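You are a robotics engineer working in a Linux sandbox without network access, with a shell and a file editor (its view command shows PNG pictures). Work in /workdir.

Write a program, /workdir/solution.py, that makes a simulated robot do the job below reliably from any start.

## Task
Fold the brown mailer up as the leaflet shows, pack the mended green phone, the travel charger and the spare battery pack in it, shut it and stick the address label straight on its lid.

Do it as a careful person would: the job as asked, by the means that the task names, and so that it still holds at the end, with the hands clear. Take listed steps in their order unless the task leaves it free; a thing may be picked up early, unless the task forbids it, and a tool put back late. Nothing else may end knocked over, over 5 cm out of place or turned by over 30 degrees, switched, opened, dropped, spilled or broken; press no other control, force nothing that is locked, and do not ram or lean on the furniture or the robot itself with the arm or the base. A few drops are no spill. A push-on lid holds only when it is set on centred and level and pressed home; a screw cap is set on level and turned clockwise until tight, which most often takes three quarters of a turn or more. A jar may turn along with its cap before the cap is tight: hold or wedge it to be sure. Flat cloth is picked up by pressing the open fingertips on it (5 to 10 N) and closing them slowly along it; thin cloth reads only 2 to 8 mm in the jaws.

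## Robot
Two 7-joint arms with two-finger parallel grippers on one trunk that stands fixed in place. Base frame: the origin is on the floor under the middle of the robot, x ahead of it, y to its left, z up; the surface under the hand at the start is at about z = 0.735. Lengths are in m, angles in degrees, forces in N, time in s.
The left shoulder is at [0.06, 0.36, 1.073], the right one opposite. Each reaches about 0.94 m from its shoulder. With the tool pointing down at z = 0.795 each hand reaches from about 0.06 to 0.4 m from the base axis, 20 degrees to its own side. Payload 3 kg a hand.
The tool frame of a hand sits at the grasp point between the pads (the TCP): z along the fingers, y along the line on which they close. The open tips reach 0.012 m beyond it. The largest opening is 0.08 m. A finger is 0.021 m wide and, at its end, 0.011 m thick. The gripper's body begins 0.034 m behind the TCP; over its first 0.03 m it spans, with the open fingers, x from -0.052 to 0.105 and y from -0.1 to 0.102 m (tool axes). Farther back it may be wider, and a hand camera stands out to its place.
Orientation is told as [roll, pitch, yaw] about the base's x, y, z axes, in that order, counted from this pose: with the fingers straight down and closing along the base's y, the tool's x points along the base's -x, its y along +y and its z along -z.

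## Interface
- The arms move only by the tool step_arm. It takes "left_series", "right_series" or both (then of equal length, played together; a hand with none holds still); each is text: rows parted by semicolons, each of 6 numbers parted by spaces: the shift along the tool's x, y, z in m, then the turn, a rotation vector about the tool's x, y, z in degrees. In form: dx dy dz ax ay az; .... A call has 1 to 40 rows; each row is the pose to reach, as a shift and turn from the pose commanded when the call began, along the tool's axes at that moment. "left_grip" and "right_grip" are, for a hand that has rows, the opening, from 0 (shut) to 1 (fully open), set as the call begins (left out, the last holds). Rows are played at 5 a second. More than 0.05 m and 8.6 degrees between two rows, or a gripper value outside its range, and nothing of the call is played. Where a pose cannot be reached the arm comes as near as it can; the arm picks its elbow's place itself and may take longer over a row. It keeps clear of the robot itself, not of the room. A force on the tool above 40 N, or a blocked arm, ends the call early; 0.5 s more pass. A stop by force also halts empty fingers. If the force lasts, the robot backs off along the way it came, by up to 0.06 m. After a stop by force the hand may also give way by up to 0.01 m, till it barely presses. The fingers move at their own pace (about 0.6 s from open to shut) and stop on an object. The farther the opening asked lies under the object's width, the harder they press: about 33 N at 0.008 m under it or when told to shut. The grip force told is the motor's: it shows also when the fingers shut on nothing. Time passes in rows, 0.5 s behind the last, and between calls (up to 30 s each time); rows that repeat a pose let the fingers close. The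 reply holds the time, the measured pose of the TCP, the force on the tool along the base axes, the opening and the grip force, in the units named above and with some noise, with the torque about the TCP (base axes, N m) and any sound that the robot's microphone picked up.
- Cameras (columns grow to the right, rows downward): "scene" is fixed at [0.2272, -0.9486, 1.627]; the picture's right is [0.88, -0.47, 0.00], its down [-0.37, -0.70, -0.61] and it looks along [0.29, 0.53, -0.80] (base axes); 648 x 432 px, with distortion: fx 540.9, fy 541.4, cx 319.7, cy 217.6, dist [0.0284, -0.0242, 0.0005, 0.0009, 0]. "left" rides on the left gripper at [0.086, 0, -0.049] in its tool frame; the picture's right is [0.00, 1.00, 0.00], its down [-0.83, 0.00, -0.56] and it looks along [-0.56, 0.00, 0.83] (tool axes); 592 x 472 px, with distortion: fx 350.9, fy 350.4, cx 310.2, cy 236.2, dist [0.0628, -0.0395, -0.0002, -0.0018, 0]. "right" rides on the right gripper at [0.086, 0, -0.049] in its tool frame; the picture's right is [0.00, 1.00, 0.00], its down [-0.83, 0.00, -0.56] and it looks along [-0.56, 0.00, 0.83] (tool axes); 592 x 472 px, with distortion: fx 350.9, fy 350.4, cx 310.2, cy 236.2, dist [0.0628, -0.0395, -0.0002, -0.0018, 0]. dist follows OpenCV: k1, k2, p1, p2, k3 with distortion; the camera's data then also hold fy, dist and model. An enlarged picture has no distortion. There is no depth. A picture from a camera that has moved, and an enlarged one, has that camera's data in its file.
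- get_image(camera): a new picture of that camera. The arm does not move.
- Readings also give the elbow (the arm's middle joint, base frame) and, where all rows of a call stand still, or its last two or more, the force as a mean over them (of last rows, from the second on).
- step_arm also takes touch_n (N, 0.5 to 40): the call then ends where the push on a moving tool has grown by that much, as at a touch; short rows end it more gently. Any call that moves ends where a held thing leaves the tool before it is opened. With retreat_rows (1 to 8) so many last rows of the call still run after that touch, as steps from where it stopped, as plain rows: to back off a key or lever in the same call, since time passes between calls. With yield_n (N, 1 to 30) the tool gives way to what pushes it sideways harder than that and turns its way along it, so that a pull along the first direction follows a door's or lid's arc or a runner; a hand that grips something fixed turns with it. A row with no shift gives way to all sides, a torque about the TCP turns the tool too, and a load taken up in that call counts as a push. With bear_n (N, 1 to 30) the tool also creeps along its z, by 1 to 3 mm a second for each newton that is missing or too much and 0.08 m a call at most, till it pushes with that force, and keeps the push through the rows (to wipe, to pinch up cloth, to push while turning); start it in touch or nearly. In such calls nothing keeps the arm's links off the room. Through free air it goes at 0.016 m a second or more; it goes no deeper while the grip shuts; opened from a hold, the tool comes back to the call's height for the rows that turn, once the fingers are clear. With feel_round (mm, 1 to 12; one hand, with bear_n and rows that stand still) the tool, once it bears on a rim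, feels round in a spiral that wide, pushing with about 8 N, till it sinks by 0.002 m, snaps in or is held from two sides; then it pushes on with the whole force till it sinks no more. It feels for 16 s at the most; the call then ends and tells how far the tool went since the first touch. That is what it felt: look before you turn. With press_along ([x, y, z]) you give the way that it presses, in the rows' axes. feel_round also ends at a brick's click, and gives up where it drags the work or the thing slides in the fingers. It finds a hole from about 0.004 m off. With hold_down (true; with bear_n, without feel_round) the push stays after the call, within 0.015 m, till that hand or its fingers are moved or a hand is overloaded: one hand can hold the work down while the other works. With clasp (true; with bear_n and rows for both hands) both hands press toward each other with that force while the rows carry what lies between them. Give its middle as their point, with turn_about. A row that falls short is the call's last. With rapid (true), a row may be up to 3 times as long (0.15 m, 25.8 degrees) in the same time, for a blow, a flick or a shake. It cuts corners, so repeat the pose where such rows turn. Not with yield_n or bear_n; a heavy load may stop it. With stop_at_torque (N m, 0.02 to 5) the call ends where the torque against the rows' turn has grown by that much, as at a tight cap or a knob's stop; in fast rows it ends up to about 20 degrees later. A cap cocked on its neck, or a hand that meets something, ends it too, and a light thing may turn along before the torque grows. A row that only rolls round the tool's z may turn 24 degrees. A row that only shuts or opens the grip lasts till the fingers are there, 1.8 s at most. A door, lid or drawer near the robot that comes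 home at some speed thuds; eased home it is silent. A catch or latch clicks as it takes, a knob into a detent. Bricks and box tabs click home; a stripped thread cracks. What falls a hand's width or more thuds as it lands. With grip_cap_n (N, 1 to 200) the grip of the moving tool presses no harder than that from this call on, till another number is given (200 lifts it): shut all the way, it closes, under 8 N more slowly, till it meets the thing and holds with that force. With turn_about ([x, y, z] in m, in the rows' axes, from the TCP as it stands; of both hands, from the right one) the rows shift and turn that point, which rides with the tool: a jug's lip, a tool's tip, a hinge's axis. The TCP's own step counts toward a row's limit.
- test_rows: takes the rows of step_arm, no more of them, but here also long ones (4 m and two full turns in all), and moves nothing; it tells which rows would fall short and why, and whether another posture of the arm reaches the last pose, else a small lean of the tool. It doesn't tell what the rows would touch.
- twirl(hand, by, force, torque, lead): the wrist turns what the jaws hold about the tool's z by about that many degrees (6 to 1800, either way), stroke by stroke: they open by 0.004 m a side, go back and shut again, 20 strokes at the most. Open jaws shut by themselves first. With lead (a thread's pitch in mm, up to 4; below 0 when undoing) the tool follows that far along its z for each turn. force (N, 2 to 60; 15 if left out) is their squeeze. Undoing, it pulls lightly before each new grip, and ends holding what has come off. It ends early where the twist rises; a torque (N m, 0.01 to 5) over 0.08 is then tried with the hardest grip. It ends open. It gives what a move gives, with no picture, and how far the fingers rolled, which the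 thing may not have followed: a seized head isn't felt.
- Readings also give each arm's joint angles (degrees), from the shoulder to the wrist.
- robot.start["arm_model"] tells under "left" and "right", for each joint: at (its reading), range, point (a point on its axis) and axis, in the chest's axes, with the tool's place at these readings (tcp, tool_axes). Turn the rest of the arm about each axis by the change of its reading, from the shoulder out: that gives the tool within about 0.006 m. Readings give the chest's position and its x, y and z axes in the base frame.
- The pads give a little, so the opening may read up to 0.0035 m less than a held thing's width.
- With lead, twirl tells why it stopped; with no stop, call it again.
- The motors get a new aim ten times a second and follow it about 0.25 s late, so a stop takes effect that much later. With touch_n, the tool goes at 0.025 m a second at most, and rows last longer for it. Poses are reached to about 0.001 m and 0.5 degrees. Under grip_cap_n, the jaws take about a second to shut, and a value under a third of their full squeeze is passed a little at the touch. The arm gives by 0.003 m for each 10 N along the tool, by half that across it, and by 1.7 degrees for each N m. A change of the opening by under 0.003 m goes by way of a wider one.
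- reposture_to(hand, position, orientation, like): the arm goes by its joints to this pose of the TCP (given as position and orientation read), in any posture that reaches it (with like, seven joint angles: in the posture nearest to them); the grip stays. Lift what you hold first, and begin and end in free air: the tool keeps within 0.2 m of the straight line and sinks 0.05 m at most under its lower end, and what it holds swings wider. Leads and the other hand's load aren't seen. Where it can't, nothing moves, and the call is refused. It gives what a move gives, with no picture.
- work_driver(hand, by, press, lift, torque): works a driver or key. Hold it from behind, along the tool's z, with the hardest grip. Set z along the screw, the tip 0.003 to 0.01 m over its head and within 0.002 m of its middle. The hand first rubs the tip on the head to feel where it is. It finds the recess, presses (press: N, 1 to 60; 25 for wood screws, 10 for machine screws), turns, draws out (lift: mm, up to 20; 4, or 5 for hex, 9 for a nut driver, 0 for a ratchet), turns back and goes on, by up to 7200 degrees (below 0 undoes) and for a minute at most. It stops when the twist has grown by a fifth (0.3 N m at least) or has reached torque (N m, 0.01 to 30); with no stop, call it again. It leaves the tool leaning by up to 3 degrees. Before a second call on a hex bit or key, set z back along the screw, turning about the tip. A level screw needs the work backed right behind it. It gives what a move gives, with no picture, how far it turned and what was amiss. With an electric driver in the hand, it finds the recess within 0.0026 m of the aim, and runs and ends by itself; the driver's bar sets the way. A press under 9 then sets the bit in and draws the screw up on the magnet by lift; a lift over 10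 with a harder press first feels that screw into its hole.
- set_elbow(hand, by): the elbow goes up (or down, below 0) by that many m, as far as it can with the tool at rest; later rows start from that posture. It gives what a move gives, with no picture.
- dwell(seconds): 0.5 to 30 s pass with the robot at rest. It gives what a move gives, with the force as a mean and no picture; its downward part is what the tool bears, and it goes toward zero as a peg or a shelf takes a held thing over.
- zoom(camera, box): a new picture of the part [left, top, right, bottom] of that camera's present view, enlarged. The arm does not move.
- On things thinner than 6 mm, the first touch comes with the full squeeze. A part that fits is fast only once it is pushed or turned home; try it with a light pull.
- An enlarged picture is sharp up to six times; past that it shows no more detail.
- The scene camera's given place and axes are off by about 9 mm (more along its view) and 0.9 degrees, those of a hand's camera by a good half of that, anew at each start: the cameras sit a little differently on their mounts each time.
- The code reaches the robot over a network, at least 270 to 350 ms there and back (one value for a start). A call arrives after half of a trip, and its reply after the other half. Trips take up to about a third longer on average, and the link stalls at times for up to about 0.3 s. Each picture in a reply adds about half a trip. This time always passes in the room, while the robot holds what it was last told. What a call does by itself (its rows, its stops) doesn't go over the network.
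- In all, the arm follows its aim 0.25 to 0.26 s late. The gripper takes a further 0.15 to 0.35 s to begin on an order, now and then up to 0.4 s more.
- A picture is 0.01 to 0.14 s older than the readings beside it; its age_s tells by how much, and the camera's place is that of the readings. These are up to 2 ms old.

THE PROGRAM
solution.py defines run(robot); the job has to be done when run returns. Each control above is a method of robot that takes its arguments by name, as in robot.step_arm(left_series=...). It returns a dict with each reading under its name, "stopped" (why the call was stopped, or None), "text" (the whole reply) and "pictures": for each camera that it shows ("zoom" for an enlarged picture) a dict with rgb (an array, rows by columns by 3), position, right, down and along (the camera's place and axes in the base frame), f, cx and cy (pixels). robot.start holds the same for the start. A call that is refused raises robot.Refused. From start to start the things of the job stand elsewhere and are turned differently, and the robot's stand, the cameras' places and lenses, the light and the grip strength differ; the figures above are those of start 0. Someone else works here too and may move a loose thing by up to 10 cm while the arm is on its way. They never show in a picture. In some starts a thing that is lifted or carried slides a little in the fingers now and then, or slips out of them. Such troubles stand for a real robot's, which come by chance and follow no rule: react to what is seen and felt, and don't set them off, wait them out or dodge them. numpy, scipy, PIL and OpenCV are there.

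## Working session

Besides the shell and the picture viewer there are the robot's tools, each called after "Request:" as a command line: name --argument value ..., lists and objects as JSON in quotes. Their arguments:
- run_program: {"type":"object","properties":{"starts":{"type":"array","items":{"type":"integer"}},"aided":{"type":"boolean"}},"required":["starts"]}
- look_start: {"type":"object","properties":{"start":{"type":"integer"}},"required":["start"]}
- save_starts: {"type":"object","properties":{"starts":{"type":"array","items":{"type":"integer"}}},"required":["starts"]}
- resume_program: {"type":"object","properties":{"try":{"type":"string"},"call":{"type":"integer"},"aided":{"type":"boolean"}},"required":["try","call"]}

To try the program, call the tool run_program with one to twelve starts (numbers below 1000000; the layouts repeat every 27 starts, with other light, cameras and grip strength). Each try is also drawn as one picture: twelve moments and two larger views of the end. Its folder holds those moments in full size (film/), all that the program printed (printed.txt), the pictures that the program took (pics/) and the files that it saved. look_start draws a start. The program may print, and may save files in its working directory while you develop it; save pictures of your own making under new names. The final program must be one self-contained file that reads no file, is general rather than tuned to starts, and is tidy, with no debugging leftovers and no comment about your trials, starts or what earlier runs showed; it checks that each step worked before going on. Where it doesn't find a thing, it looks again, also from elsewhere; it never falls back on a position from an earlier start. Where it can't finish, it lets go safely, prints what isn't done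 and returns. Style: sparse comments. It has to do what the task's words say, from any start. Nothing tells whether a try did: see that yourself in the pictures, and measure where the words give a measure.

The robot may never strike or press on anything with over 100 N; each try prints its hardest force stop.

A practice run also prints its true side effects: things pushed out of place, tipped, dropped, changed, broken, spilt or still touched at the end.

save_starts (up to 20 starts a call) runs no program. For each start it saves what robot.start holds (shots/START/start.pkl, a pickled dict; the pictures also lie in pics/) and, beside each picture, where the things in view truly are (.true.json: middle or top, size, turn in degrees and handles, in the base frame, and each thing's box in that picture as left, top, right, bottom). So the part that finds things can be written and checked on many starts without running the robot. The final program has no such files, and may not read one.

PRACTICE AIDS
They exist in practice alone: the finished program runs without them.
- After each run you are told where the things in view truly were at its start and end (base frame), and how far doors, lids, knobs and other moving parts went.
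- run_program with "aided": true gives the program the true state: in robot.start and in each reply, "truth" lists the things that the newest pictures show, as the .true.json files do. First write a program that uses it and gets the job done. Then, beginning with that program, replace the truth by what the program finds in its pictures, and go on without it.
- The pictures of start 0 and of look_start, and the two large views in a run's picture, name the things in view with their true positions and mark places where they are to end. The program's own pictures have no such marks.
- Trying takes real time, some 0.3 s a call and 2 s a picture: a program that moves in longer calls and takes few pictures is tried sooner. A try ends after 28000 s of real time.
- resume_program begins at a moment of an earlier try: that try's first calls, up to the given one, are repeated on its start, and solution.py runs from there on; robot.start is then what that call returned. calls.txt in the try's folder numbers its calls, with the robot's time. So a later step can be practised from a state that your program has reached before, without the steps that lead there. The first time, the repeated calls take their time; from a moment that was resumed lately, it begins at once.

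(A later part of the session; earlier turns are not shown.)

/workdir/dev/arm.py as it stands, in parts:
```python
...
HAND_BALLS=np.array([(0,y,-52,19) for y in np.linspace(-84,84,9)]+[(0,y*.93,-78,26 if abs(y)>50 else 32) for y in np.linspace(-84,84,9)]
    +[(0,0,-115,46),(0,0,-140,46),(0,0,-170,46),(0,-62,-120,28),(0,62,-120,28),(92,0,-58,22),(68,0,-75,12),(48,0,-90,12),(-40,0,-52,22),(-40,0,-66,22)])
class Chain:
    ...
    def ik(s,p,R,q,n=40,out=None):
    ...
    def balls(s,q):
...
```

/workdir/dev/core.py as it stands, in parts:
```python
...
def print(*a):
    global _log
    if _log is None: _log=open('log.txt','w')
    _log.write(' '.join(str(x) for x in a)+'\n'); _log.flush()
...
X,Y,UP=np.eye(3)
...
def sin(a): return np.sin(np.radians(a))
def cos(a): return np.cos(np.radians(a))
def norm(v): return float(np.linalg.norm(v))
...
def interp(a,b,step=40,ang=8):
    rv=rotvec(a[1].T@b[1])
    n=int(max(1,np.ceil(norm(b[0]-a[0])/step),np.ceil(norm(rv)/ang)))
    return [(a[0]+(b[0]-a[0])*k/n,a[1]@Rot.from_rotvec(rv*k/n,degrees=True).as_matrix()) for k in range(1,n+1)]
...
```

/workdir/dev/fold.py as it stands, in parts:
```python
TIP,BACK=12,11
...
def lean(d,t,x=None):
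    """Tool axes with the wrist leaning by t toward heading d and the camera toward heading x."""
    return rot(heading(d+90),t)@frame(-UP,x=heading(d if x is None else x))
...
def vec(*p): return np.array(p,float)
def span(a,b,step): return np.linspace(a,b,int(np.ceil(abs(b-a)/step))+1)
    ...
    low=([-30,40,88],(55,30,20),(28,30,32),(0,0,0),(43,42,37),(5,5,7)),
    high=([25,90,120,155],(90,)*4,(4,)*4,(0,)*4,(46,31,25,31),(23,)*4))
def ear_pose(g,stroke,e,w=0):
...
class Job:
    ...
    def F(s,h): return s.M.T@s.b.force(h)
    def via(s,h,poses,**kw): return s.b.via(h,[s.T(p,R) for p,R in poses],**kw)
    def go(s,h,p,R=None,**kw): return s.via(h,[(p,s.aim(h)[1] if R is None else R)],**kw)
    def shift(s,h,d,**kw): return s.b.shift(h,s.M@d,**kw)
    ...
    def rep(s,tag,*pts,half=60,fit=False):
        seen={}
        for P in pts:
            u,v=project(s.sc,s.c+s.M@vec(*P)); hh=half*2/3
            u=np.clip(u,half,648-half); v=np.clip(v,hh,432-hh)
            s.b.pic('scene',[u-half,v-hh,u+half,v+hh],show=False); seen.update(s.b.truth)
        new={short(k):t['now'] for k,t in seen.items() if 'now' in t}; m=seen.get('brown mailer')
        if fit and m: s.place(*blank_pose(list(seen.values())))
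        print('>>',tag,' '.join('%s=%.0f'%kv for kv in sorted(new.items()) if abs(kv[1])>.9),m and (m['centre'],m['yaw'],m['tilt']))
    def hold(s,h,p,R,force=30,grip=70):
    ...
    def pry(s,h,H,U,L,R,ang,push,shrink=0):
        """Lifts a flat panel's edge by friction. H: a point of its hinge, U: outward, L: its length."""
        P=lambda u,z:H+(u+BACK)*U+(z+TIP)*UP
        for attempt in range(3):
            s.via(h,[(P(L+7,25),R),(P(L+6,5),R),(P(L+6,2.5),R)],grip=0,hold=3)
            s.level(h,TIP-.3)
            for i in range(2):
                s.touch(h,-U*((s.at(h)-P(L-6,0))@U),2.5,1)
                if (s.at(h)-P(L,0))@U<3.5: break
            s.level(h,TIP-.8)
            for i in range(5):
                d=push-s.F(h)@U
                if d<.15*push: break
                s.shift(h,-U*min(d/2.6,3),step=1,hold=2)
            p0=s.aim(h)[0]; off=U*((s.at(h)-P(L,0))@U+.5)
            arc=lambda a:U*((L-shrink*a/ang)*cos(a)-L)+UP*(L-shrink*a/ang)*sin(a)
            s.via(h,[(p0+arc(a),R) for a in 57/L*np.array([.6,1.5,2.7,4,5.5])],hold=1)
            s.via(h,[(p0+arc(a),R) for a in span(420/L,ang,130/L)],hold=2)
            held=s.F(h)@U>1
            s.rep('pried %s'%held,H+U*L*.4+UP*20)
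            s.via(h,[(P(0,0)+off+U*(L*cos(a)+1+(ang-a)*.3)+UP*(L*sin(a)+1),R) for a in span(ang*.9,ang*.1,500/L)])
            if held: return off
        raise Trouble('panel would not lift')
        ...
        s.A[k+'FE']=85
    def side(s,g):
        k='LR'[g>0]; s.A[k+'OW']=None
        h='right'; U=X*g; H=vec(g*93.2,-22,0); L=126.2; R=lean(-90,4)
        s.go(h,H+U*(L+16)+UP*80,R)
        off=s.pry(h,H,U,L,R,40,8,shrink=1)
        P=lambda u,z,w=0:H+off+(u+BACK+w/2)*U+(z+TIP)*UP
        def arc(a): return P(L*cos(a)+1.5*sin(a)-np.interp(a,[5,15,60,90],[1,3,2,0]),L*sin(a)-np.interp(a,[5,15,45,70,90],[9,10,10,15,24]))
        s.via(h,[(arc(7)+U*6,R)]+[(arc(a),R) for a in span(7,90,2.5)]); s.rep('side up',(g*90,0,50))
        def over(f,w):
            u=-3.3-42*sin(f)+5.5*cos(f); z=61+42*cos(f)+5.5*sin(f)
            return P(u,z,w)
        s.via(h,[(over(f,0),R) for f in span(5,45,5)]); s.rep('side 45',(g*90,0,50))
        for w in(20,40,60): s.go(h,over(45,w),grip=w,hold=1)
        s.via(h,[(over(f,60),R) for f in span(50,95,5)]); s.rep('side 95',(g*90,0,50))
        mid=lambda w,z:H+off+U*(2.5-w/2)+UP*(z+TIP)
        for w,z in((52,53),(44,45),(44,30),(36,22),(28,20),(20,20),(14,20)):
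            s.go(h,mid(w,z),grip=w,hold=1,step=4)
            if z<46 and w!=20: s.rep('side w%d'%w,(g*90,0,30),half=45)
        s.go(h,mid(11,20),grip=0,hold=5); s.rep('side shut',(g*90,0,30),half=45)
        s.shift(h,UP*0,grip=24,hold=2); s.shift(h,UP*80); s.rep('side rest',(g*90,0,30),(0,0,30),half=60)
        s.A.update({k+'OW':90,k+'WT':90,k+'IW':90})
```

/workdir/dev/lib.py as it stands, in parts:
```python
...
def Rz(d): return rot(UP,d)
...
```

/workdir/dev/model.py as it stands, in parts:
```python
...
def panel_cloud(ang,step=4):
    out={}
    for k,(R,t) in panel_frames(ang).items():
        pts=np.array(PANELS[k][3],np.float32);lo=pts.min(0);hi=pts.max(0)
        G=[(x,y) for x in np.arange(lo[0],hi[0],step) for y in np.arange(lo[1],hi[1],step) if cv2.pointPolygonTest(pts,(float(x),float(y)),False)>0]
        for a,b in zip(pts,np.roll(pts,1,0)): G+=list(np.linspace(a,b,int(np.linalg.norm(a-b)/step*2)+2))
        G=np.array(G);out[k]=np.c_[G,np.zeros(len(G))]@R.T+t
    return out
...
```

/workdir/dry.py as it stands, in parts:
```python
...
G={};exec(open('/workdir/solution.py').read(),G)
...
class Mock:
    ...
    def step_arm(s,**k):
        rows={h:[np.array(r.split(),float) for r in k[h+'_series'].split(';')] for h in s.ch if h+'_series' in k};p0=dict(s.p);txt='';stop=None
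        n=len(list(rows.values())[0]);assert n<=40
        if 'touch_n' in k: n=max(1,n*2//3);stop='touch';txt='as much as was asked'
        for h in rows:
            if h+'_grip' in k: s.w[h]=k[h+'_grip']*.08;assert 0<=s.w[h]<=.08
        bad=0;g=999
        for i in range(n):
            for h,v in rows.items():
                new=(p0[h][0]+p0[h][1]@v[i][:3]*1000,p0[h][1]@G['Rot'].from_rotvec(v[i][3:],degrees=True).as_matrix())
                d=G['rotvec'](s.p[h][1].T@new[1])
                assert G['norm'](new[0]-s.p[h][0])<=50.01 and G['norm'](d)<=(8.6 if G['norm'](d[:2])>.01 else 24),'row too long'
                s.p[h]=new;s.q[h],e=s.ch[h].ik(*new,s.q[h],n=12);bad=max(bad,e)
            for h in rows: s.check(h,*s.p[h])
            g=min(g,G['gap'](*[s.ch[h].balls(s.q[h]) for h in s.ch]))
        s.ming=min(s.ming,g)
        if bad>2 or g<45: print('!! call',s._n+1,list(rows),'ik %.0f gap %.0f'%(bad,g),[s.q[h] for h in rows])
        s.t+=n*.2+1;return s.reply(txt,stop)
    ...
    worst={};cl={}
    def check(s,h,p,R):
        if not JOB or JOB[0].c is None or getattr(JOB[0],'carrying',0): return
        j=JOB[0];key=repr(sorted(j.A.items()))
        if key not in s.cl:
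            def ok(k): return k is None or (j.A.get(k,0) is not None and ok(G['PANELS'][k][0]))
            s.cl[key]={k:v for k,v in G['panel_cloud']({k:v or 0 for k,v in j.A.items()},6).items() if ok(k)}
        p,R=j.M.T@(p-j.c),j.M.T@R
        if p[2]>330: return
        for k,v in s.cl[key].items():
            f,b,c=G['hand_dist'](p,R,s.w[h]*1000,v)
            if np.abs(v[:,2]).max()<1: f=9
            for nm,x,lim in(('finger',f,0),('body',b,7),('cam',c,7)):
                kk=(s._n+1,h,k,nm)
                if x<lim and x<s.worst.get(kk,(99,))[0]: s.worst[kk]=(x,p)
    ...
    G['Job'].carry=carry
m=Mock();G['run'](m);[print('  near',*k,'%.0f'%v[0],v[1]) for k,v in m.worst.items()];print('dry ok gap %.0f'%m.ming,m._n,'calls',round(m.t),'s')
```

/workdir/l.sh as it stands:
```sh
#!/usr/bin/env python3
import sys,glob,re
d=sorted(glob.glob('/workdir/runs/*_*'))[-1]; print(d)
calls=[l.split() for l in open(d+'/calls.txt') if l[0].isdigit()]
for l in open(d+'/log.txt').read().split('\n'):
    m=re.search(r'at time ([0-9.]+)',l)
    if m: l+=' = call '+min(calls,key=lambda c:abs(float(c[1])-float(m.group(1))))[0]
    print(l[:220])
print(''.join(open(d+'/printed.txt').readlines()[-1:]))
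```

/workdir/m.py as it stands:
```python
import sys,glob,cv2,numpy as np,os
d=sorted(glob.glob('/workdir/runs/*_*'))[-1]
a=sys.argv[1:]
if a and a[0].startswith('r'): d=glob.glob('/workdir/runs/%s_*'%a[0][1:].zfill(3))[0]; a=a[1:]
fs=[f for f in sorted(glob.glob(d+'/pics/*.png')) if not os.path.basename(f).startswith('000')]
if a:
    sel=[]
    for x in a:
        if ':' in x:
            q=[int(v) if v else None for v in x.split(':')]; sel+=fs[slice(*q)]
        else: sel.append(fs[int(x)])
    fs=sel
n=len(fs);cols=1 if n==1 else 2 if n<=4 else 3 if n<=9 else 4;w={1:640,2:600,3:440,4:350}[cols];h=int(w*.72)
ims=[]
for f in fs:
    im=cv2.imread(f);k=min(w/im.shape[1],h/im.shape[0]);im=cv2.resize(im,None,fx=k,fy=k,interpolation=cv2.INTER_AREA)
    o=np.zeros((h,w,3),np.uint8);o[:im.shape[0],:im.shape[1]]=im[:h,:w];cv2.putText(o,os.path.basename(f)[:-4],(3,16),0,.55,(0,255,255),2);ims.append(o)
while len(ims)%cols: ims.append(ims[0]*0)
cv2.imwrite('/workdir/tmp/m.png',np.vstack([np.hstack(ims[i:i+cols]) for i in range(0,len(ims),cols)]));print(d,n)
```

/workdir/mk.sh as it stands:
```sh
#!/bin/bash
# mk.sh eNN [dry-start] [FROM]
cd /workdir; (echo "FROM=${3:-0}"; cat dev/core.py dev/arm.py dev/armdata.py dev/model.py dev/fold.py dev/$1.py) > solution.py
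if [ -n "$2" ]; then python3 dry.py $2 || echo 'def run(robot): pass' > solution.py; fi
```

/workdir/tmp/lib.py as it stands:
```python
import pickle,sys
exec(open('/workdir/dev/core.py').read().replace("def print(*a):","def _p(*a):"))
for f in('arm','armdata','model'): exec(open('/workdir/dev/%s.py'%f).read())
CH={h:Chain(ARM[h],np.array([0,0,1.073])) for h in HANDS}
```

```bash
cd /workdir; ./l.sh > tmp/o.txt; sed '/STEP 3/,$d' tmp/o.txt | grep  -e '>>' -e wall | cut -c1-150 ; sed -n '/STEP 3/,$p' tmp/o.txt | cut -c1-150; python3 m.py -12:
```

```text
>> resumed BW=87 FW=87 L=2 LBE=-13 RBE=-13 TF=25 ([0.544, -0.24, 0.739], 161.0, 0)
>> STEP 2 at time 179.3 = call 86
>>  BW=87 FW=87 L=2 LBE=-13 RBE=-13 TF=25 ([0.544, -0.24, 0.739], 161.0, 0)
>> turned BW=80 FW=84 L=1 LBE=-13 LFE=-10 RFE=-10 TF=26 ([0.53, -0.312, 0.738], 90.0, 0)
>> STEP 3 at time 217.6 = call 106
>>  BW=80 FW=84 LFE=-10 RBE=-13 RFE=-10 ([0.53, -0.312, 0.739], 90.0, 0)
#23 t=220 r [ -33.5 -110.4  289.2] err [-0.4 -0.3 -0.8] 0.2 F [-0.4  0.  -0.3] w 39.5 g 222 
#24 t=224 r [-214.    40.1  289.6] err [ 0.   0.2 -0.4] 0.2 F [0.3 0.6 0.4] w 39.5 g 355 
   q 9 [-125.1   38.3   98.6  132.3   -3.1   63.2  -95.4] [-124.7   38.6   98.3  132.1   -3.6   63.3  -95. ]
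#25 t=226 r [-209.1   42.3   85.1] err [ 4.9  2.4 -1.6] 0.2 F [ 0.4  0.1 -0.2] w 75.5 g 286 
#26 t=228 r [-142.6   40.5   25.5] err [ 1.4  0.5 -1.2] 0.2 F [-0.3 -0.5  0.2] w 75.5 g 219 
>> back ear start LBE=-13 LLW=1 RBE=-13 RFE=-10 RIW=1 RWT=-1 ([0.53, -0.312, 0.74], 90.0, 1)
#28 t=230 r [-138.9   16.2   29.4] err [-1.   0.4 -0.1] 0.2 F [-0.8  0.9  0.3] w 75.6 g 211 
#29 t=237 r [-30.   17.4  41.4] err [-1.6  0.8 -0.6] 0.1 F [-1.2 -1.   0.1] w 59.7 g 43 
>> back ear bent BW=72 FW=84 LBE=150 RBE=-13 RFE=-10 RIW=1 RWT=-1 ([0.53, -0.312, 0.739], 90.0, 0)
#31 t=240 r [-133.7  -94.9   99.1] err [ 1.3  0.1 -0.9] 0.3 F [-0.3 -0.4 -0.8] w 59.7 g 216 
>> back ear rest LFE=-10 RBE=-13 RFE=-10 RIW=1 RWT=-1 ([0.53, -0.312, 0.739], 90.0, 0)
#33 t=243 r [-136.  -100.2   69.3] err [ 2.3  0.7 -0.5] 0.2 F [-0.  -0.2 -0.2] w 0.0 g 219 
#34 t=248 r [-112.1  -19.2   21.7] err [ 0.3 -0.3  0. ] 0.1 F [ 0.2 -1.6  0.4] w 0.0 g 181 
>> front ear 88 LBE=80 LFE=82 RBE=-13 RFE=-10 RIW=1 RWT=-1 ([0.53, -0.312, 0.739], 90.0, 0)
#36 t=252 r [-138.1  -47.4   34.4] err [-0.6  0.3 -1.2] 0.3 F [0.7 0.1 1.5] w 0.0 g 136 
>> front ear between LBE=80 LFE=41 RBE=-13 RFE=-10 RIW=1 RWT=-1 ([0.53, -0.312, 0.739], 90.0, 0)
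#38 t=256 r [-97.5 -23.4  35.1] err [ 0.2  0.2 -0.5] 0.1 F [-1.7  0.2 -0.6] w 0.0 g 92 the right forearm leant on something, up to 7 N
>> front ear 100 LBE=80 LFE=125 RBE=-13 RFE=-10 RIW=1 ([0.53, -0.312, 0.74], 90.0, 1)
#40 t=259 r [-68.7 -29.1  35.9] err [-0.9 -0.3  0.3] 0.1 F [-0.8 -0.2 -0.1] w 0.0 g 66 
>> front ear bent FW=76 LBE=80 LFE=156 RBE=-13 RFE=-10 RIW=1 RWT=-1 ([0.53, -0.312, 0.739], 90.0, 0)
#42 t=262 r [-116.9  -23.6   90.5] err [-0.4 -0.1 -0.1] 0.1 F [-0.5 -0.4  1.2] w 0.0 g 115 
>> front ear rest LBE=80 LFE=84 RBE=-13 RFE=-10 RIW=1 RWT=-1 ([0.53, -0.312, 0.739], 90.0, 0)
>> STEP 4 at time 262.5 = call 127
>>  LBE=80 LFE=84 RBE=-13 RFE=-10 RIW=1 RWT=-1 ([0.53, -0.312, 0.739], 90.0, 0)
#46 t=266 r [-235.7  -22.    80. ] err [-0.3  0.   0. ] 0.2 F [ 0.8 -0.6  0.6] w 0.0 g 231 
#47 t=268 r [-235.4  -22.7   16. ] err [ 1.  -0.7  1.5] 0.2 F [-0.2  0.1 -0.3] w 0.0 g 228 
#48 t=270 r [-236.4  -22.5   13.2] err [ 0.  -0.5  2.1] 0.2 F [-0.1  0.2 -0.2] w 0.0 g 230 
#49 t=271 r [-236.4  -22.9   11.1] err [ 0.  -0.9  1.2] 0.1 F [0.  0.4 1.3] w 0.0 g 230 
#50 t=272 r [-236.   -23.    11.1] err [ 0.4 -1.   0.8] 0.2 F [-1.3  0.6  1.9] w 0.0 g 230 
#51 t=274 r [-234.4  -22.8   11.3] err [-9.6 -0.8  1. ] 0.1 F [-1.7  0.8  1.9] w 0.0 g 229 touch
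#52 t=276 r [-233.9  -22.6   11.3] err [-9.5 -0.6  1. ] 0.2 F [0.2 1.9 2.4] w 0.0 g 228 touch
#53 t=277 r [-231.9  -21.8   11.3] err [-1.   0.2  1. ] 0.1 F [-1.4 -0.3  1.9] w 0.0 g 226 
#54 t=279 r [-230.1  -22.    11.2] err [-1.8  0.   0.9] 0.3 F [-2.8  2.5  2.9] w 0.0 g 224 
#55 t=281 r [-229.9  -22.    11.2] err [-3.6  0.   0.9] 0.3 F [-5.1  1.   2.2] w 0.0 g 223 
#56 t=283 r [-229.8  -22.1   11.2] err [-4.6 -0.1  0.9] 0.4 F [-8.4  2.1  4.7] w 0.0 g 224 
#57 t=285 r [-229.8  -22.    15.7] err [-4.8  0.  -0.1] 0.3 F [-7.4 -1.4 -0.3] w 0.0 g 223 
#58 t=293 r [-195.8  -22.7   90.2] err [-0.9 -0.7 -0.6] 0.2 F [-0.4  0.3  0.1] w 0.0 g 191 
>> pried False LBE=80 LFE=84 LIW=-2 LOW=1 LWT=4 RBE=-13 RFE=-10 RIW=1 RWT=-1 ([0.53, -0.312, 0.739], 90.0, 0)
#60 t=297 r [-242.4  -20.4   21.2] err [-0.6  1.6 -0.6] 0.2 F [ 0.1 -0.3 -0.5] w 0.0 g 235 
#61 t=299 r [-238.   -20.5   14.5] err [-1.6  1.5  0. ] 0.2 F [-0.4  0.1 -0.1] w 0.0 g 231 
#62 t=300 r [-238.1  -21.2   12.2] err [-1.7  0.8 -0.1] 0.2 F [-0.1  0.3 -0.3] w 0.0 g 232 
#63 t=302 r [-238.1  -21.2   12.3] err [-1.7  0.8  0.4] 0.2 F [ 0.2  0.1 -0.2] w 0.0 g 232 
#64 t=304 r [-238.   -21.6   11.4] err [-1.6  0.4  0. ] 0.2 F [-0.1  0.2  0.1] w 0.0 g 231 
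#65 t=305 r [-236.7  -22.5   11.1] err [-13.9  -0.5  -0.3] 0.2 F [1.  0.1 1.6] w 0.0 g 230 touch
#66 t=307 r [-231.6  -22.9   11.1] err [-7.5 -0.9 -0.3] 0.2 F [1.4 0.6 1.4] w 0.0 g 225 touch
#67 t=309 r [-229.9  -22.8   11.3] err [-1.3 -0.8 -0.1] 0.2 F [-3.5 -0.2  1.9] w 0.0 g 223 
#68 t=311 r [-229.8  -22.8   11.3] err [-2.9 -0.8 -0.1] 0.2 F [-4.2 -1.3  1.2] w 0.0 g 224 
#69 t=313 r [-229.3  -22.8   11.9] err [-3.9 -0.8  0.5] 0.4 F [-9.  -1.3  0.9] w 0.0 g 223 
#70 t=315 r [-228.3  -22.6   17. ] err [-3.1 -0.6  0.2] 0.3 F [-6.5 -0.1  0.6] w 0.0 g 222 
#71 t=324 r [-196.   -22.2   92.6] err [-0.9 -0.2  0.7] 0.1 F [-1.   0.3  0.1] w 0.0 g 193 
>> pried False LBE=80 LFE=84 LIW=11 LOW=25 LWT=19 RBE=-13 RFE=-10 RIW=1 RWT=-1 ([0.53, -0.312, 0.74], 90.0, 1)
#73 t=327 r [-241.2  -21.9   22.2] err [0.1 0.1 0.4] 0.2 F [ 0.1 -0.1 -0.2] w 0.0 g 235 
#74 t=329 r [-235.8  -20.4   15.5] err [0.6 1.6 1. ] 0.2 F [ 0.2 -0.1  0.1] w 0.0 g 229 
#75 t=331 r [-236.3  -21.6   12.1] err [0.1 0.4 0.6] 0.2 F [-0.  -0.1  0. ] w 0.0 g 230 
#76 t=334 r [-229.3  -22.2   12.4] err [-4.8 -0.2  0.9] 0.2 F [-1.2 -2.1  0.8] w 0.0 g 223 touch
#77 t=335 r [-229.2  -22.    11.2] err [0.1 0.  0.7] 0.1 F [-1.5 -1.6  1.9] w 0.0 g 222 
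#78 t=337 r [-228.7  -21.8   11.2] err [-1.9  0.2  0.7] 0.2 F [-4.8  1.   4.4] w 0.0 g 222 
#79 t=339 r [-228.3  -21.6   11.2] err [-2.8  0.4  0.7] 0.2 F [-6.3 -1.8  2. ] w 0.0 g 222 
#80 t=340 r [-228.   -21.6   11.2] err [-3.1  0.4  0.7] 0.3 F [-8.   0.3  2.4] w 0.0 g 221 
#81 t=342 r [-227.4  -21.6   16.3] err [-2.7  0.4  0.3] 0.2 F [-6.4 -1.4  1.3] w 0.0 g 220 
#82 t=351 r [-194.7  -23.3   92. ] err [-0.1 -1.3  1. ] 0.2 F [-1.1  0.7  0.2] w 0.0 g 191 
>> pried True LBE=79 LFE=84 LIW=9 LOW=29 LWT=17 RBE=-13 RFE=-10 RIW=1 ROW=1 ([0.53, -0.312, 0.742], 90.0, 2)
#84 t=355 r [-239.7  -22.5   21.8] err [ 0.3 -0.5 -0. ] 0.2 F [ 0.  -0.3  0.5] w 0.0 g 233 
#85 t=363 r [-104.5  -22.9  114.2] err [-0.7 -0.9  0. ] 0.2 F [-0.3  0.2  0.3] w 0.0 g 109 
>> side up LBE=86 LFE=87 LIW=8 LOW=82 LWT=19 RBE=-13 RFE=-10 RIW=1 RWT=-1 ([0.53, -0.312, 0.739], 90.0, 0)
#87 t=366 r [-72.9 -22.1 106.9] err [ 0.3 -0.1  0.3] 0.1 F [-2.3 -1.1  1.6] w 0.0 g 77 
>> side 45 LBE=103 LFE=108 LIW=11 LOW=95 LWT=25 RBE=-13 RFE=-10 RIW=1 RWT=-1 ([0.53, -0.312, 0.739], 90.0, 0)
#89 t=368 r [-82.3 -21.6 106.5] err [ 0.9  0.4 -0.1] 0.2 F [-2.2  1.   1.4] w 19.7 g 86 
#90 t=370 r [-92.2 -22.3 107.4] err [ 1.  -0.3  0.8] 0.2 F [-2.4  1.3  0. ] w 39.5 g 95 
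#91 t=372 r [-103.6  -22.6  107.2] err [-0.4 -0.6  0.6] 0.2 F [-1.9  2.   0.8] w 60.2 g 105 
#92 t=374 r [-85.8 -22.   75.8] err [0.9 0.  1. ] 0.2 F [-1.6 -0.6  3.2] w 60.2 g 81 
>> side 95 LBE=114 LFE=119 LIW=18 LOW=97 LWT=66 RBE=-13 RFE=-10 RIW=1 RWT=-1 ([0.531, -0.312, 0.738], 90.0, 0)
#94 t=377 r [-66.3 -21.6  65.9] err [1.5 0.4 0.9] 0.2 F [-0.1 -0.4  2.9] w 52.1 g 62 
#95 t=379 r [-71.4 -21.9  57.7] err [0.4 0.1 0.7] 0.4 F [0.4 0.6 1.9] w 44.2 g 66 
>> side w44 FW=70 LBE=104 LFE=106 LIW=52 LOW=93 LWT=65 RFE=-10 RIW=1 RWT=-1 ([0.531, -0.312, 0.739], 90.0, 0)
#97 t=382 r [-72.6 -22.2  42.8] err [-0.8 -0.2  0.8] 0.1 F [-0.7 -0.4  1.2] w 44.7 g 67 
>> side w44 FW=70 LBE=92 LFE=93 LIW=77 LOW=90 LWT=58 RFE=-10 RIW=1 RWT=-1 ([0.531, -0.312, 0.739], 90.0, 0)
#99 t=386 r [-76.8 -21.5  34.4] err [-1.   0.5  0.4] 0.2 F [-2.1 -0.   0.4] w 34.7 g 71 
>> side w36 FW=70 LBE=89 LFE=90 LIW=88 LOW=89 LWT=58 RFE=-10 RIW=1 RWT=-1 ([0.531, -0.312, 0.739], 90.0, 0)
#101 t=388 r [-79.5 -23.   33.1] err [ 0.3 -1.   1.1] 0.4 F [-0.4  1.7  5.7] w 30.8 g 74 
>> side w28 LBE=91 LFE=91 LIW=102 LOW=90 LWT=54 RBE=-13 RFE=-10 RIW=1 RWT=-1 ([0.531, -0.312, 0.739], 90.0, 0)
#103 t=390 r [-83.7 -23.   33.6] err [ 0.1 -1.   1.6] 0.8 F [-0.8 -1.8  6.9] w 22.3 g 78 
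#104 t=391 r [-85.  -22.7  33.6] err [ 1.8 -0.7  1.6] 0.8 F [ 1.7 -0.1  6.8] w 19.1 g 81 
>> side w14 LBE=89 LFE=89 LIW=114 LOW=90 LWT=51 RBE=-13 RFE=-10 RIW=1 RWT=-1 ([0.531, -0.312, 0.738], 90.0, 0)
#106 t=394 r [-85.2 -22.7  33.6] err [ 3.1 -0.7  1.6] 0.8 F [ 4.6 -0.6  5.8] w 18.6 g 81 
>> side shut LBE=89 LFE=89 LIW=115 LOW=90 LWT=50 RBE=-13 RFE=-10 RIW=1 RWT=-1 ([0.531, -0.312, 0.738], 90.0, 0)
#108 t=396 r [-83.5 -23.1  34.2] err [ 4.8 -1.1  2.2] 1.0 F [ 2.4 -0.2  2. ] w 24.9 g 79 
#109 t=398 r [-88.7 -21.8 111.9] err [-0.4  0.2 -0.1] 0.1 F [ 0.4  0.2 -0.3] w 24.5 g 94 
>> side rest LBE=80 LFE=84 LIW=67 LOW=56 LWT=37 RBE=-13 RFE=-10 RIW=1 ([0.531, -0.312, 0.739], 90.0, 0)


/workdir/runs/067_start7 12
```

View /workdir/tmp/m.png

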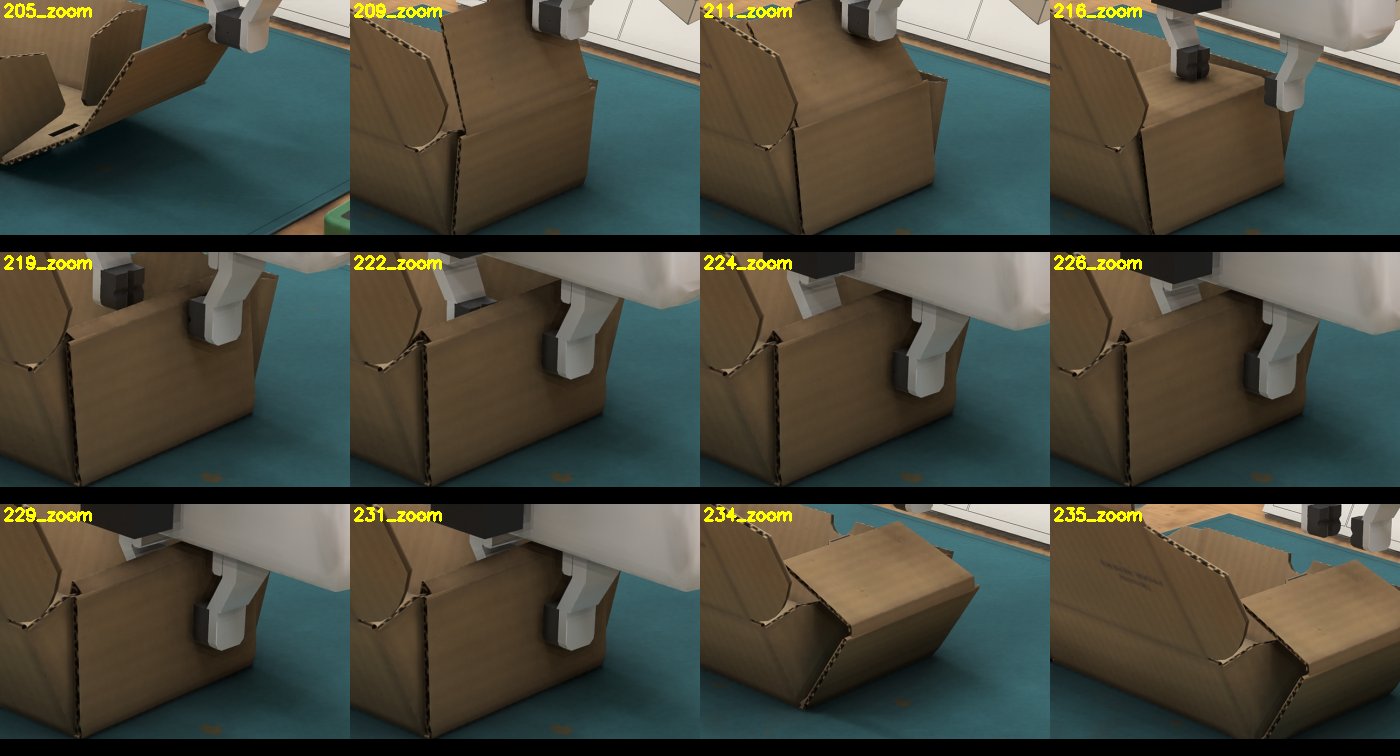

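```bash
cd /workdir; python3 - <<'EOF'
s=open('dry.py').read()
s=s.replace("for h in rows: s.check(h,*s.p[h])","for h in rows: s.check(h,*s.p[h],s.q[h])").replace("def check(s,h,p,R):","def check(s,h,p,R,q=None):")
s=s.replace("""            for nm,x,lim in(('finger',f,0),('body',b,7),('cam',c,7)):""","""            arm=99
            if q is not None and np.abs(v[:,2]).max()>100:
                B=s.ch[h].balls(q)[len(G['HAND_BALLS']):];arm=(np.linalg.norm((v@j.M.T+j.c)[:,None]-B[None,:,:3],axis=2)-B[:,3]).min()
            if np.abs(v[:,2]).max()<1: c+=3
            for nm,x,lim in(('finger',f,0),('body',b,5),('cam',c,7),('arm',arm,15)):""")
s=s.replace("[print('  near',*k,'%.0f'%v[0],v[1]) for k,v in m.worst.items()]","seen={}\nfor k,v in m.worst.items(): seen.setdefault(k[1:],[]).append('#%d:%.0f'%(k[0],v[0]))\n[print('  near',*k,*v) for k,v in seen.items()]")
open('dry.py','w').write(s)
s=open('dev/fold.py').read()
s=s.replace("(90,)*4,(4,)*4,(0,)*4,(46,31,25,31),(23,)*4)","(90,)*4,(12,)*4,(0,)*4,(46,31,25,31),(26,)*4)")
a=s.index("    def side(s,g):")
s=s[:a]+'''    def walls(s,tag): s.rep(tag,(0,55,30),(0,-55,30),half=25)
    def square_up(s,g):
        h='right'; R=lean(-90,12); x=g*45; s.A['FW']=s.A['BW']=None
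        s.via(h,[(vec(g*130,-100,70),R),(vec(x,-100,52),R),(vec(x,-75,52),R),(vec(x,-60,52),R)],hold=1); s.walls('FW pushed')
        s.via(h,[(vec(x,-66,52),R),(vec(x,-85,60),R),(vec(x,-85,260),R),(vec(x,125,260),R),(vec(x,125,200),R),(vec(x,70,202),R),(vec(x,45,202),R),(vec(x,25,202),R)],hold=1); s.walls('BW pushed')
        s.via(h,[(vec(x,35,205),R),(vec(x,50,215),R),(vec(x,60,260),R),(vec(g*230,-20,260),R)]); s.walls('squared')
        s.A.update(FW=87,BW=87)
    def side(s,g):
        k='LR'[g>0]; s.A[k+'OW']=None
        h='right'; U=X*g; H=vec(g*93.2,-14,0); L=126.2; R=lean(0,0,-90); R1=lean(-90,12)
        s.go(h,vec(g*236,-24,80),R); s.walls('ears done')
        off=s.pry(h,vec(g*158,-24,0),U,61.4,R,48,9); s.shift(h,vec(g*10,0,20)); s.rep('side pried',(g*150,0,10),half=45)
        s.square_up(g)
        P=lambda u,z,w=0:H+off+(u+BACK+w/2)*U+(z+TIP)*UP
        def arc(a):
            r=np.interp(a,[3,8,25,60,90],[121,114,108,104,100]); b=a+np.interp(a,[8,30],[0,4])
            return P(r*cos(b)+1.5*sin(b),r*sin(b)-1.5*cos(b)),lean(-90,np.interp(a,[20,70],[0,12]))
        s.via(h,[(P(L+8,50),R),(P(L+6,8),R)]+[arc(a) for a in span(3.5,92,2.7)]); s.rep('side up',(g*90,0,50)); s.walls('')
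        R=R1
        def over(f,w):
            u=-3.3-40*sin(f)+5.5*cos(f); z=61+40*cos(f)+5.5*sin(f)
            return P(u,z,w)
        s.via(h,[(over(f,0),R) for f in span(20,45,5)]); s.rep('side 45',(g*90,0,50)); s.walls('')
        for w in(20,40,60): s.go(h,over(45,w),grip=w,hold=1)
        s.via(h,[(over(f,60),R) for f in span(50,95,5)]); s.rep('side 95',(g*90,0,50)); s.walls('')
        mid=lambda w,z:H+off+U*(2.5-w/2)+UP*(z+TIP)
        for w,z in((52,53),(44,45),(44,32),(36,28),(28,27),(20,27),(14,27)):
            s.go(h,mid(w,z),grip=w,hold=1,step=4)
            if z<46 and w!=20: s.rep('side w%d'%w,(g*90,0,30),half=45)
        s.go(h,mid(11,27),grip=0,hold=5); s.rep('side shut',(g*90,0,30),half=45)
        s.shift(h,UP*0,grip=24,hold=2); s.shift(h,-R[:,2]*80); s.rep('side rest',(g*90,0,30),(0,0,30),half=60); s.walls('')
        s.A.update({k+'OW':90,k+'WT':90,k+'IW':90})
'''
s=s.replace("held=s.F(h)@U>1","held=s.F(h)@U>1 or abs(H[0])>100")
open('dev/fold.py','w').write(s)
EOF
./mk.sh e21 7 0 ; ./mk.sh e21 "" 3
```

```text
!! call 82 ['right'] ik 0 gap 41 [array([ -63.3,   57.2,   60.4,  121.8,  -39.1,   65.3, -144.4])]
  near left FW finger #27:-3
  near right TF arm #65:-1 #66:-1 #68:0 #82:13 #87:6 #88:2 #89:2 #112:9 #113:6 #114:5 #115:6 #116:6 #117:6 #118:6
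  near right FW finger #66:-2
  near right LLW body #80:2 #81:2
  near right LFE finger #111:-1 #113:-2 #114:-2 #117:-5
dry ok gap 41 119 calls 296 s
```

```bash
cd /workdir; cat > tmp/t7.py <<'EOF'
exec(open('/workdir/tmp/lib.py').read())
exec(open('/workdir/dev/fold.py').read())
ch=CH['right']
cl=np.vstack([v for W in(72,88) for k,v in panel_cloud({'BW':W,'TF':26},10).items() if k in('TF','L','LLW','RLW')])
for c in((530,-310),(590,-310),(530,-400)):
 for yaw in(60,75,90,105,120,135):
  M=Rz(yaw);C=np.r_[c,738.5];W=cl@M.T+C;o=[]
  for t in(12,20):
    for out in(0,20,40,60):
      q=np.array([-63,57,60,121,-39,65,-144.+(90-yaw)*-1]);m=99;room=99
      for p in((-70,-29,38),(-85,-14,40),(-100,-23,38)):
        q=ch.ik(C+M@vec(*p),M@lean(-90,t),q,n=25,out=out)[0]; q,e=ch.ik(C+M@vec(*p),M@lean(-90,t),q)
        B=ch.balls(q)[len(HAND_BALLS):]; m=min(m,(np.linalg.norm(W[:,None]-B[None,:,:3],axis=2)-B[:,3]).min()); room=min(room,np.minimum(q-ch.lim[:,0],ch.lim[:,1]-q).min())
      o.append('%3.0f/%2.0f'%(m,room))
    o.append('|')
  print(c,yaw,*o,q)
EOF
time python3 tmp/t7.py
```

```text
(530, -310) 60  -4/34   2/36  15/38  24/33 |   8/40  12/40  21/43  30/32 | [ -81.4   65.9   68.6  128.7  -62.2   67.2 -118.8]
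(530, -310) 75  -5/34  -1/41   4/43   9/33 |   9/34   9/46  13/48  18/32 | [ -75.4   66.6   68.3  122.3  -62.8   72.7 -132.3]
(530, -310) 90  -5/25  -3/45  -1/48   1/32 |  11/26   8/44   9/48  12/31 | [ -69.4   67.5   67.9  116.5  -64.8   77.2 -145.1]
(530, -310) 105  -4/15  -5/35  -3/47  -2/32 |  12/17   9/34   8/45   8/31 | [ -63.7   68.4   67.6  111.8  -67.7   80.5 -157.4]
(530, -310) 120  -5/ 6  -5/24  -5/35  -4/31 |  12/ 9  11/24   9/34   8/30 | [ -58.4   68.8   67.1  108.5  -70.9   82.3 -169.2]
(530, -310) 135  -5/ 2  -4/14  -5/24  -5/29 |  13/ 2  12/15  11/24  10/29 | [ -54.    69.1   66.9  106.7  -74.7   83.1 -180.3]
(590, -310) 60  -3/45   1/47  12/48  20/31 |   8/43  12/52  18/47  27/30 | [ -72.5   68.    67.   116.9  -59.1   69.7 -121.4]
(590, -310) 75  -5/35  -2/53   2/47   6/31 |   9/35   8/52  12/45  16/29 | [ -66.5   68.9   66.5  109.8  -60.2   75.4 -135.5]
(590, -310) 90  -5/25  -4/44  -2/45  -0/30 |  11/26   8/41   9/44  11/29 | [ -60.5   70.    66.   103.3  -62.7   80.1 -148.9]
(590, -310) 105  -4/15  -5/32  -4/43  -2/29 |  12/16   9/31   8/41   8/28 | [ -54.7   70.9   65.5   97.9  -65.8   83.2 -161.9]
(590, -310) 120  -5/ 4  -5/20  -5/31  -5/28 |  12/ 7  13/20   9/29   8/27 | [ -49.6   71.7   65.1   94.   -69.6   85.  -174.2]
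(590, -310) 135  -5/ 2  -5/ 9  -4/19  -5/24 |  13/ 2  11/10  12/18  12/23 | [ -45.4   72.2   64.9   92.   -73.6   85.4 -185.9]
(530, -400) 60  -5/37  -1/39   6/42  12/33 |   8/36   9/44  15/47  21/32 | [ -88.2   66.3   68.4  124.1  -62.5   71.2 -128.7]
(530, -400) 75  -5/28  -2/44  -0/47   2/32 |  10/28   8/46  10/48  13/31 | [ -82.1   67.3   68.   118.2  -64.2   76.1 -141.7]
(530, -400) 90  -4/18  -5/39  -2/49  -1/32 |  12/20   8/36   8/47   9/31 | [ -76.3   68.1   67.7  113.2  -66.9   79.7 -154.1]
(530, -400) 105  -5/ 8  -5/27  -5/39  -4/31 |  11/11  10/27   8/37   8/30 | [ -70.8   68.6   67.3  109.4  -70.    81.9 -166. ]
(530, -400) 120  -5/ 2  -4/17  -5/27  -5/31 |  13/ 3  12/17  10/27   9/30 | [ -66.2   69.    67.   107.2  -73.7   83.  -177.3]
(530, -400) 135  -5/ 2  -5/ 6  -4/16  -5/20 |  13/ 2  11/ 9  12/17  13/21 | [ -62.5   69.2   66.9  106.6  -77.7   82.9 -188. ]
real	0m6.162s
user	0m6.240s
sys	0m0.096s
```

```bash
cd /workdir; python3 - <<'EOF'
s=open('dev/fold.py').read()
s=s.replace("(90,)*4,(12,)*4,(0,)*4,(46,31,25,31),(26,)*4)","(90,)*4,(10,19,19,19),(0,)*4,(46,32,27,33),(25,27,27,27))")
s=s.replace("R1=lean(-90,12)","R1=lean(-90,20)").replace("np.interp(a,[20,70],[0,12])","np.interp(a,[20,80],[0,20])").replace("H=vec(g*93.2,-14,0)","H=vec(g*93.2,-10,0)")
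s=s.replace("((52,53),(44,45),(44,32),(36,28),(28,27),(20,27),(14,27))","((52,53),(44,45),(44,33),(36,30),(28,30),(20,30),(14,30))").replace("mid(11,27)","mid(11,30)")
s=s.replace("h='right'; R=lean(-90,12); x=g*45","h='right'; R=lean(-90,18); x=g*45").replace("(vec(x,-75,52),R),(vec(x,-60,52),R)]","(vec(x,-80,56),R),(vec(x,-63,56),R)]").replace("(vec(x,-66,52),R)","(vec(x,-70,56),R)")
open('dev/fold.py','w').write(s)
EOF
./mk.sh e21 7 0 ; ./mk.sh e21 "" 3
```

```text
!! call 82 ['right'] ik 0 gap 41 [array([ -63.3,   57.2,   60.4,  121.8,  -39.1,   65.3, -144.4])]
  near left FW finger #27:-3
  near right TF arm #65:-1 #66:-1 #68:0 #82:13 #87:13 #88:11 #89:11 #112:13 #113:10 #114:10 #115:11 #116:11 #117:11 #118:11
  near right FW finger #66:-2
  near right LLW body #80:2 #81:2
  near right LFE finger #111:-2 #113:-2 #117:-5
dry ok gap 41 119 calls 296 s
```

Request:
resume_program --try "067_start7" --call 106 --aided true

```text
start 7: the program ran to its end; ended at 359 s after 89 calls; force stops 0; side effects: pk label feed is still touched; pk box right inner is still touched; picture: runs/068_start7/film.png
truly, at the start (base frame, m): brown mailer middle [0.547, -0.282, 0.738], turned 132.0 degrees; mended green phone middle [0.558, -0.632, 0.743], turned 1.0 degrees; brown mailer inside top [0.544, -0.285, 0.74], turned 132.0 degrees; travel charger middle [0.399, -0.657, 0.745], turned 134.0 degrees; spare battery pack middle [0.644, -0.739, 0.743], turned 92.0 degrees; address label middle [0.466, 0.021, 0.81], turned -95.0 degrees; brown mailer right front ear middle [0.533, -0.145, 0.738], turned to -0.0 degrees (shut 90.0, open 0.0); label feeder middle [0.509, 0.017, 0.772], turned -95.0 degrees; brown mailer front wall middle [0.608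, -0.228, 0.738], turned to 0.0 degrees (shut 90.0, open 0.0); brown mailer left lid wing middle [0.495, -0.468, 0.738], turned to 0.0 degrees (shut 90.0, open 0.0); brown mailer right outer wall middle [0.465, -0.189, 0.738], turned to -0.0 degrees (shut 90.0, open 0.0); brown mailer tuck flap middle [0.368, -0.441, 0.738], turned to -0.0 degrees (shut 90.0, open 0.0); brown mailer right wall top middle [0.442, -0.164, 0.738], turned to -0.0 degrees (shut 90.0, open 0.0); brown mailer lid middle [0.425, -0.39, 0.738], turned to -0.0 degrees (shut 90.0, open 0.0); brown mailer right inner wall middle [0.421, -0.139, 0.738], turned to -0.0 degrees (shut 90.0, open 0.0); brown mailer left back ear middle [0.561, -0.42, 0.738], turned to 0.0 degrees (shut 90.0, open 0.0)
truly, at the end (base frame, m): brown mailer middle [0.529, -0.312, 0.739], turned 90.0 degrees; mended green phone middle [0.558, -0.632, 0.743], turned 1.0 degrees; travel charger middle [0.399, -0.657, 0.745], turned 134.0 degrees; spare battery pack middle [0.644, -0.739, 0.743], turned 92.0 degrees; address label middle [0.466, 0.021, 0.81], turned -95.0 degrees; brown mailer right wall top middle [0.529, -0.154, 0.738], turned to -1.2 degrees (shut 90.0, open 0.0); brown mailer right inner wall middle [0.529, -0.121, 0.738], turned to 1.3 degrees (shut 90.0, open 0.0); brown mailer right outer wall middle [0.529, -0.188, 0.739], turned to -0.0 degrees (shut 90.0, open 0.0); brown mailer right front ear middle [0.586, -0.2, 0.767], turned to -10.1 degrees (shut 90.0, open 0.0); brown mailer right back ear middle [0.47, -0.2, 0.767], turned to -13.2 degrees (shut 90.0, open 0.0); brown mailer left front ear middle [0.56, -0.404, 0.769], turned to 85.2 degrees (shut 90.0, open 0.0); brown mailer left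 lid wing middle [0.473, -0.416, 0.849], turned to 0.1 degrees (shut 90.0, open 0.0); brown mailer left back ear middle [0.498, -0.406, 0.769], turned to 80.1 degrees (shut 90.0, open 0.0); brown mailer front wall middle [0.582, -0.312, 0.769], turned to 85.8 degrees (shut 90.0, open 0.0); brown mailer left outer wall middle [0.529, -0.436, 0.739], turned to 0.3 degrees (shut 90.0, open 0.0); brown mailer right lid wing middle [0.473, -0.208, 0.849], turned to 0.8 degrees (shut 90.0, open 0.0)
truly, parts that move: brown mailer right front ear turns from 90 (shut) to 0 (open) degrees: -0 at the start, -10.2 to -0 on the way, -10.1 at the end; brown mailer front wall turns from 90 (shut) to 0 (open) degrees: 0 at the start, 0 to 92.7 on the way, 85.8 at the end; brown mailer left lid wing turns from 90 (shut) to 0 (open) degrees: 0 at the start, 0 to 1.4 on the way, 0.1 at the end; brown mailer right outer wall turns from 90 (shut) to 0 (open) degrees: -0 at the start, -0.1 to 1 on the way, -0 at the end; brown mailer tuck flap turns from 90 (shut) to 0 (open) degrees: -0 at the start, -0 to 25.7 on the way, 25.7 at the end; brown mailer right wall top turns from 90 (shut) to 0 (open) degrees: -0 at the start, -1.2 to -0 on the way, -1.2 at the end; brown mailer lid turns from 90 (shut) to 0 (open) degrees: -0 at the start, -0 to 6 on the way, 1.5 at the end; brown mailer right inner wall turns from 90 (shut) to 0 (open) degrees: -0 at the start, -0 to 1.4 on the way, 1.3 at the end
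```

```bash
cd /workdir; sed -i "s/if abs(kv\[1\])>.9/if abs(kv[1])>2.9 and not(kv[0] in('RFE','RBE') and -14<kv[1]<0)/" dev/fold.py; ./l.sh > tmp/o.txt; sed '/side 95/,$d' tmp/o.txt | grep  -e '>>' -e leant | cut -c1-150 ; sed -n '/side 95/,$p' tmp/o.txt | cut -c1-150; python3 m.py -12:
```

```text
>> resumed BW=79 FW=85 LFE=-10 RBE=-13 RFE=-10 ([0.529, -0.312, 0.739], 90.0, 0)
>> STEP 3 at time 218.0 = call 106
>>  BW=79 FW=85 LFE=-10 RBE=-13 RFE=-10 ([0.529, -0.312, 0.739], 90.0, 0)
>> back ear start LBE=-13 LLW=1 RBE=-13 RFE=-10 RIW=1 ROW=1 RWT=-1 ([0.529, -0.312, 0.74], 90.0, 1)
>> back ear bent BW=72 FW=84 LBE=150 RBE=-13 RFE=-10 RIW=1 RWT=-1 ([0.529, -0.312, 0.739], 90.0, 0)
>> back ear rest LFE=-10 RBE=-13 RFE=-10 RIW=1 RWT=-1 ([0.529, -0.312, 0.739], 90.0, 0)
>> front ear 88 LBE=80 LFE=83 RBE=-13 RFE=-10 RIW=1 RWT=-1 ([0.529, -0.312, 0.739], 90.0, 0)
>> front ear between LBE=80 LFE=42 RBE=-13 RFE=-10 RIW=1 RWT=-1 ([0.529, -0.312, 0.739], 90.0, 0)
>> front ear 100 FW=79 LBE=80 LFE=130 RBE=-13 RFE=-10 RIW=1 RWT=-1 ([0.529, -0.312, 0.739], 90.0, 0)
>> front ear bent FW=72 LBE=80 LFE=157 RBE=-13 RFE=-10 RIW=1 RWT=-1 ([0.529, -0.312, 0.739], 90.0, 0)
>> front ear rest LBE=80 LFE=85 RBE=-13 RFE=-10 RIW=1 RWT=-1 ([0.529, -0.312, 0.739], 90.0, 0)
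>> STEP 4 at time 266.4 = call 129
>>  LBE=80 LFE=85 RBE=-13 RFE=-10 RIW=1 RWT=-1 ([0.529, -0.312, 0.739], 90.0, 0)
>> ears done LFE=85 RBE=-13 RFE=-10 RIW=1 RWT=-1 ([0.529, -0.312, 0.739], 90.0, 0)
>> pried True LBE=80 LFE=85 LIW=36 LWT=15 RBE=-13 RFE=-10 RIW=1 RWT=-1 ([0.529, -0.312, 0.739], 90.0, 0)
>> side pried LIW=14 RBE=-13 RFE=-10 RIW=1 RWT=-1 ([0.529, -0.312, 0.739], 90.0, 0)
>> FW pushed BW=72 FW=93 LBE=80 LFE=85 RBE=-13 RFE=-10 RIW=1 RWT=-1 ([0.528, -0.312, 0.739], 90.0, 0)
>> BW pushed L=6 RBE=-13 RFE=-10 RIW=1 RWT=-1 TF=26 ([0.528, -0.312, 0.739], 90.0, 0)
>> squared BW=87 FW=87 L=2 RBE=-13 RFE=-10 RIW=1 RWT=-1 ([0.528, -0.312, 0.739], 90.0, 0)
>> side up L=2 LBE=80 LFE=85 RBE=-13 RFE=-10 RIW=1 RWT=-1 ([0.529, -0.312, 0.739], 90.0, 0)
>>  L=2 LBE=80 LFE=85 RBE=-13 RFE=-10 RIW=1 RWT=-1 ([0.529, -0.312, 0.739], 90.0, 0)
>> side 45 FW=87 L=2 LBE=80 LFE=85 RBE=-13 RFE=-10 RIW=1 RWT=-1 ([0.529, -0.312, 0.739], 90.0, 0)
>>  FW=87 L=2 LBE=80 LFE=85 RBE=-13 RFE=-10 RIW=1 RWT=-1 ([0.529, -0.312, 0.739], 90.0, 0)
>> side 95 LBE=80 LFE=85 LWT=-1 RBE=-13 RFE=-10 RIW=1 RWT=-1 ([0.529, -0.312, 0.739], 90.0, 0)
>>  LBE=80 LFE=85 LWT=-1 RBE=-13 RFE=-10 RIW=1 RWT=-1 ([0.529, -0.312, 0.739], 90.0, 0)
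#71 t=340 r [-69.3  -9.6  64.7] err [ 0.6  0.4 -0.3] 0.2 F [ 0.2 -1.5  0.3] w 51.8 g 65 
#72 t=341 r [-73.5  -9.8  57.4] err [0.4 0.2 0.4] 0.2 F [-0.6  0.5 -0.5] w 44.1 g 69 
>> side w44 FW=87 LBE=80 LFE=85 RBE=-13 RFE=-10 RIW=1 RWT=-1 ([0.529, -0.312, 0.739], 90.0, 0)
#74 t=344 r [-73.3  -8.7  45.7] err [0.6 1.3 0.7] 0.2 F [-0.2  0.3  0.3] w 44.1 g 69 
>> side w44 FW=87 LBE=80 LFE=86 LWT=-1 RBE=-13 RFE=-10 RIW=1 RWT=-1 ([0.529, -0.312, 0.739], 90.0, 0)
#76 t=346 r [-77.8  -9.9  42. ] err [0.1 0.1 0. ] 0.2 F [ 0.  -0.9  0.4] w 36.0 g 73 
>> side w36 FW=87 LBE=80 LFE=85 LWT=-1 RBE=-13 RFE=-10 RIW=1 RWT=-1 ([0.529, -0.312, 0.739], 90.0, 0)
#78 t=347 r [-82.6  -9.1  42.2] err [-0.7  0.9  0.2] 0.2 F [ 0.2  0.4 -0.2] w 28.2 g 79 
>> side w28 FW=86 LBE=80 LFE=85 LWT=-1 RBE=-13 RFE=-10 RIW=1 RWT=-1 ([0.529, -0.312, 0.739], 90.0, 0)
#80 t=349 r [-86.3  -9.2  41.6] err [-0.4  0.8 -0.4] 0.3 F [ 0.5  0.8 -0.3] w 20.1 g 82 
#81 t=350 r [-88.2  -9.   41.5] err [ 0.7  1.  -0.5] 0.3 F [ 0.5  0.1 -1. ] w 13.9 g 83 
>> side w14 LBE=80 LFE=86 LWT=-1 RBE=-13 RFE=-10 RIW=1 RWT=-1 ([0.529, -0.312, 0.739], 90.0, 0)
#83 t=353 r [-90.3  -9.1  41.8] err [ 0.1  0.9 -0.2] 0.4 F [-0.7 -0.3  0.7] w 2.3 g 86 
>> side shut LBE=80 LFE=90 LWT=-1 RBE=-13 RFE=-10 RIW=1 RWT=-1 ([0.529, -0.312, 0.739], 90.0, 0)
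#85 t=356 r [-90.2  -9.   41.5] err [ 0.2  1.  -0.5] 0.3 F [-0.3 -0.3  0.1] w 24.1 g 85 
#86 t=357 r [-90.2 -38.8 116.6] err [ 0.2 -1.4 -0.6] 0.1 F [-0.4 -0.6  0.1] w 24.1 g 103 
>> side rest FW=86 LBE=80 LFE=85 RBE=-13 RFE=-10 RIW=1 RWT=-1 ([0.529, -0.312, 0.739], 90.0, 0)
>>  FW=86 LBE=80 LFE=85 RBE=-13 RFE=-10 RIW=1 RWT=-1 ([0.529, -0.312, 0.739], 90.0, 0)


/workdir/runs/068_start7 12
```

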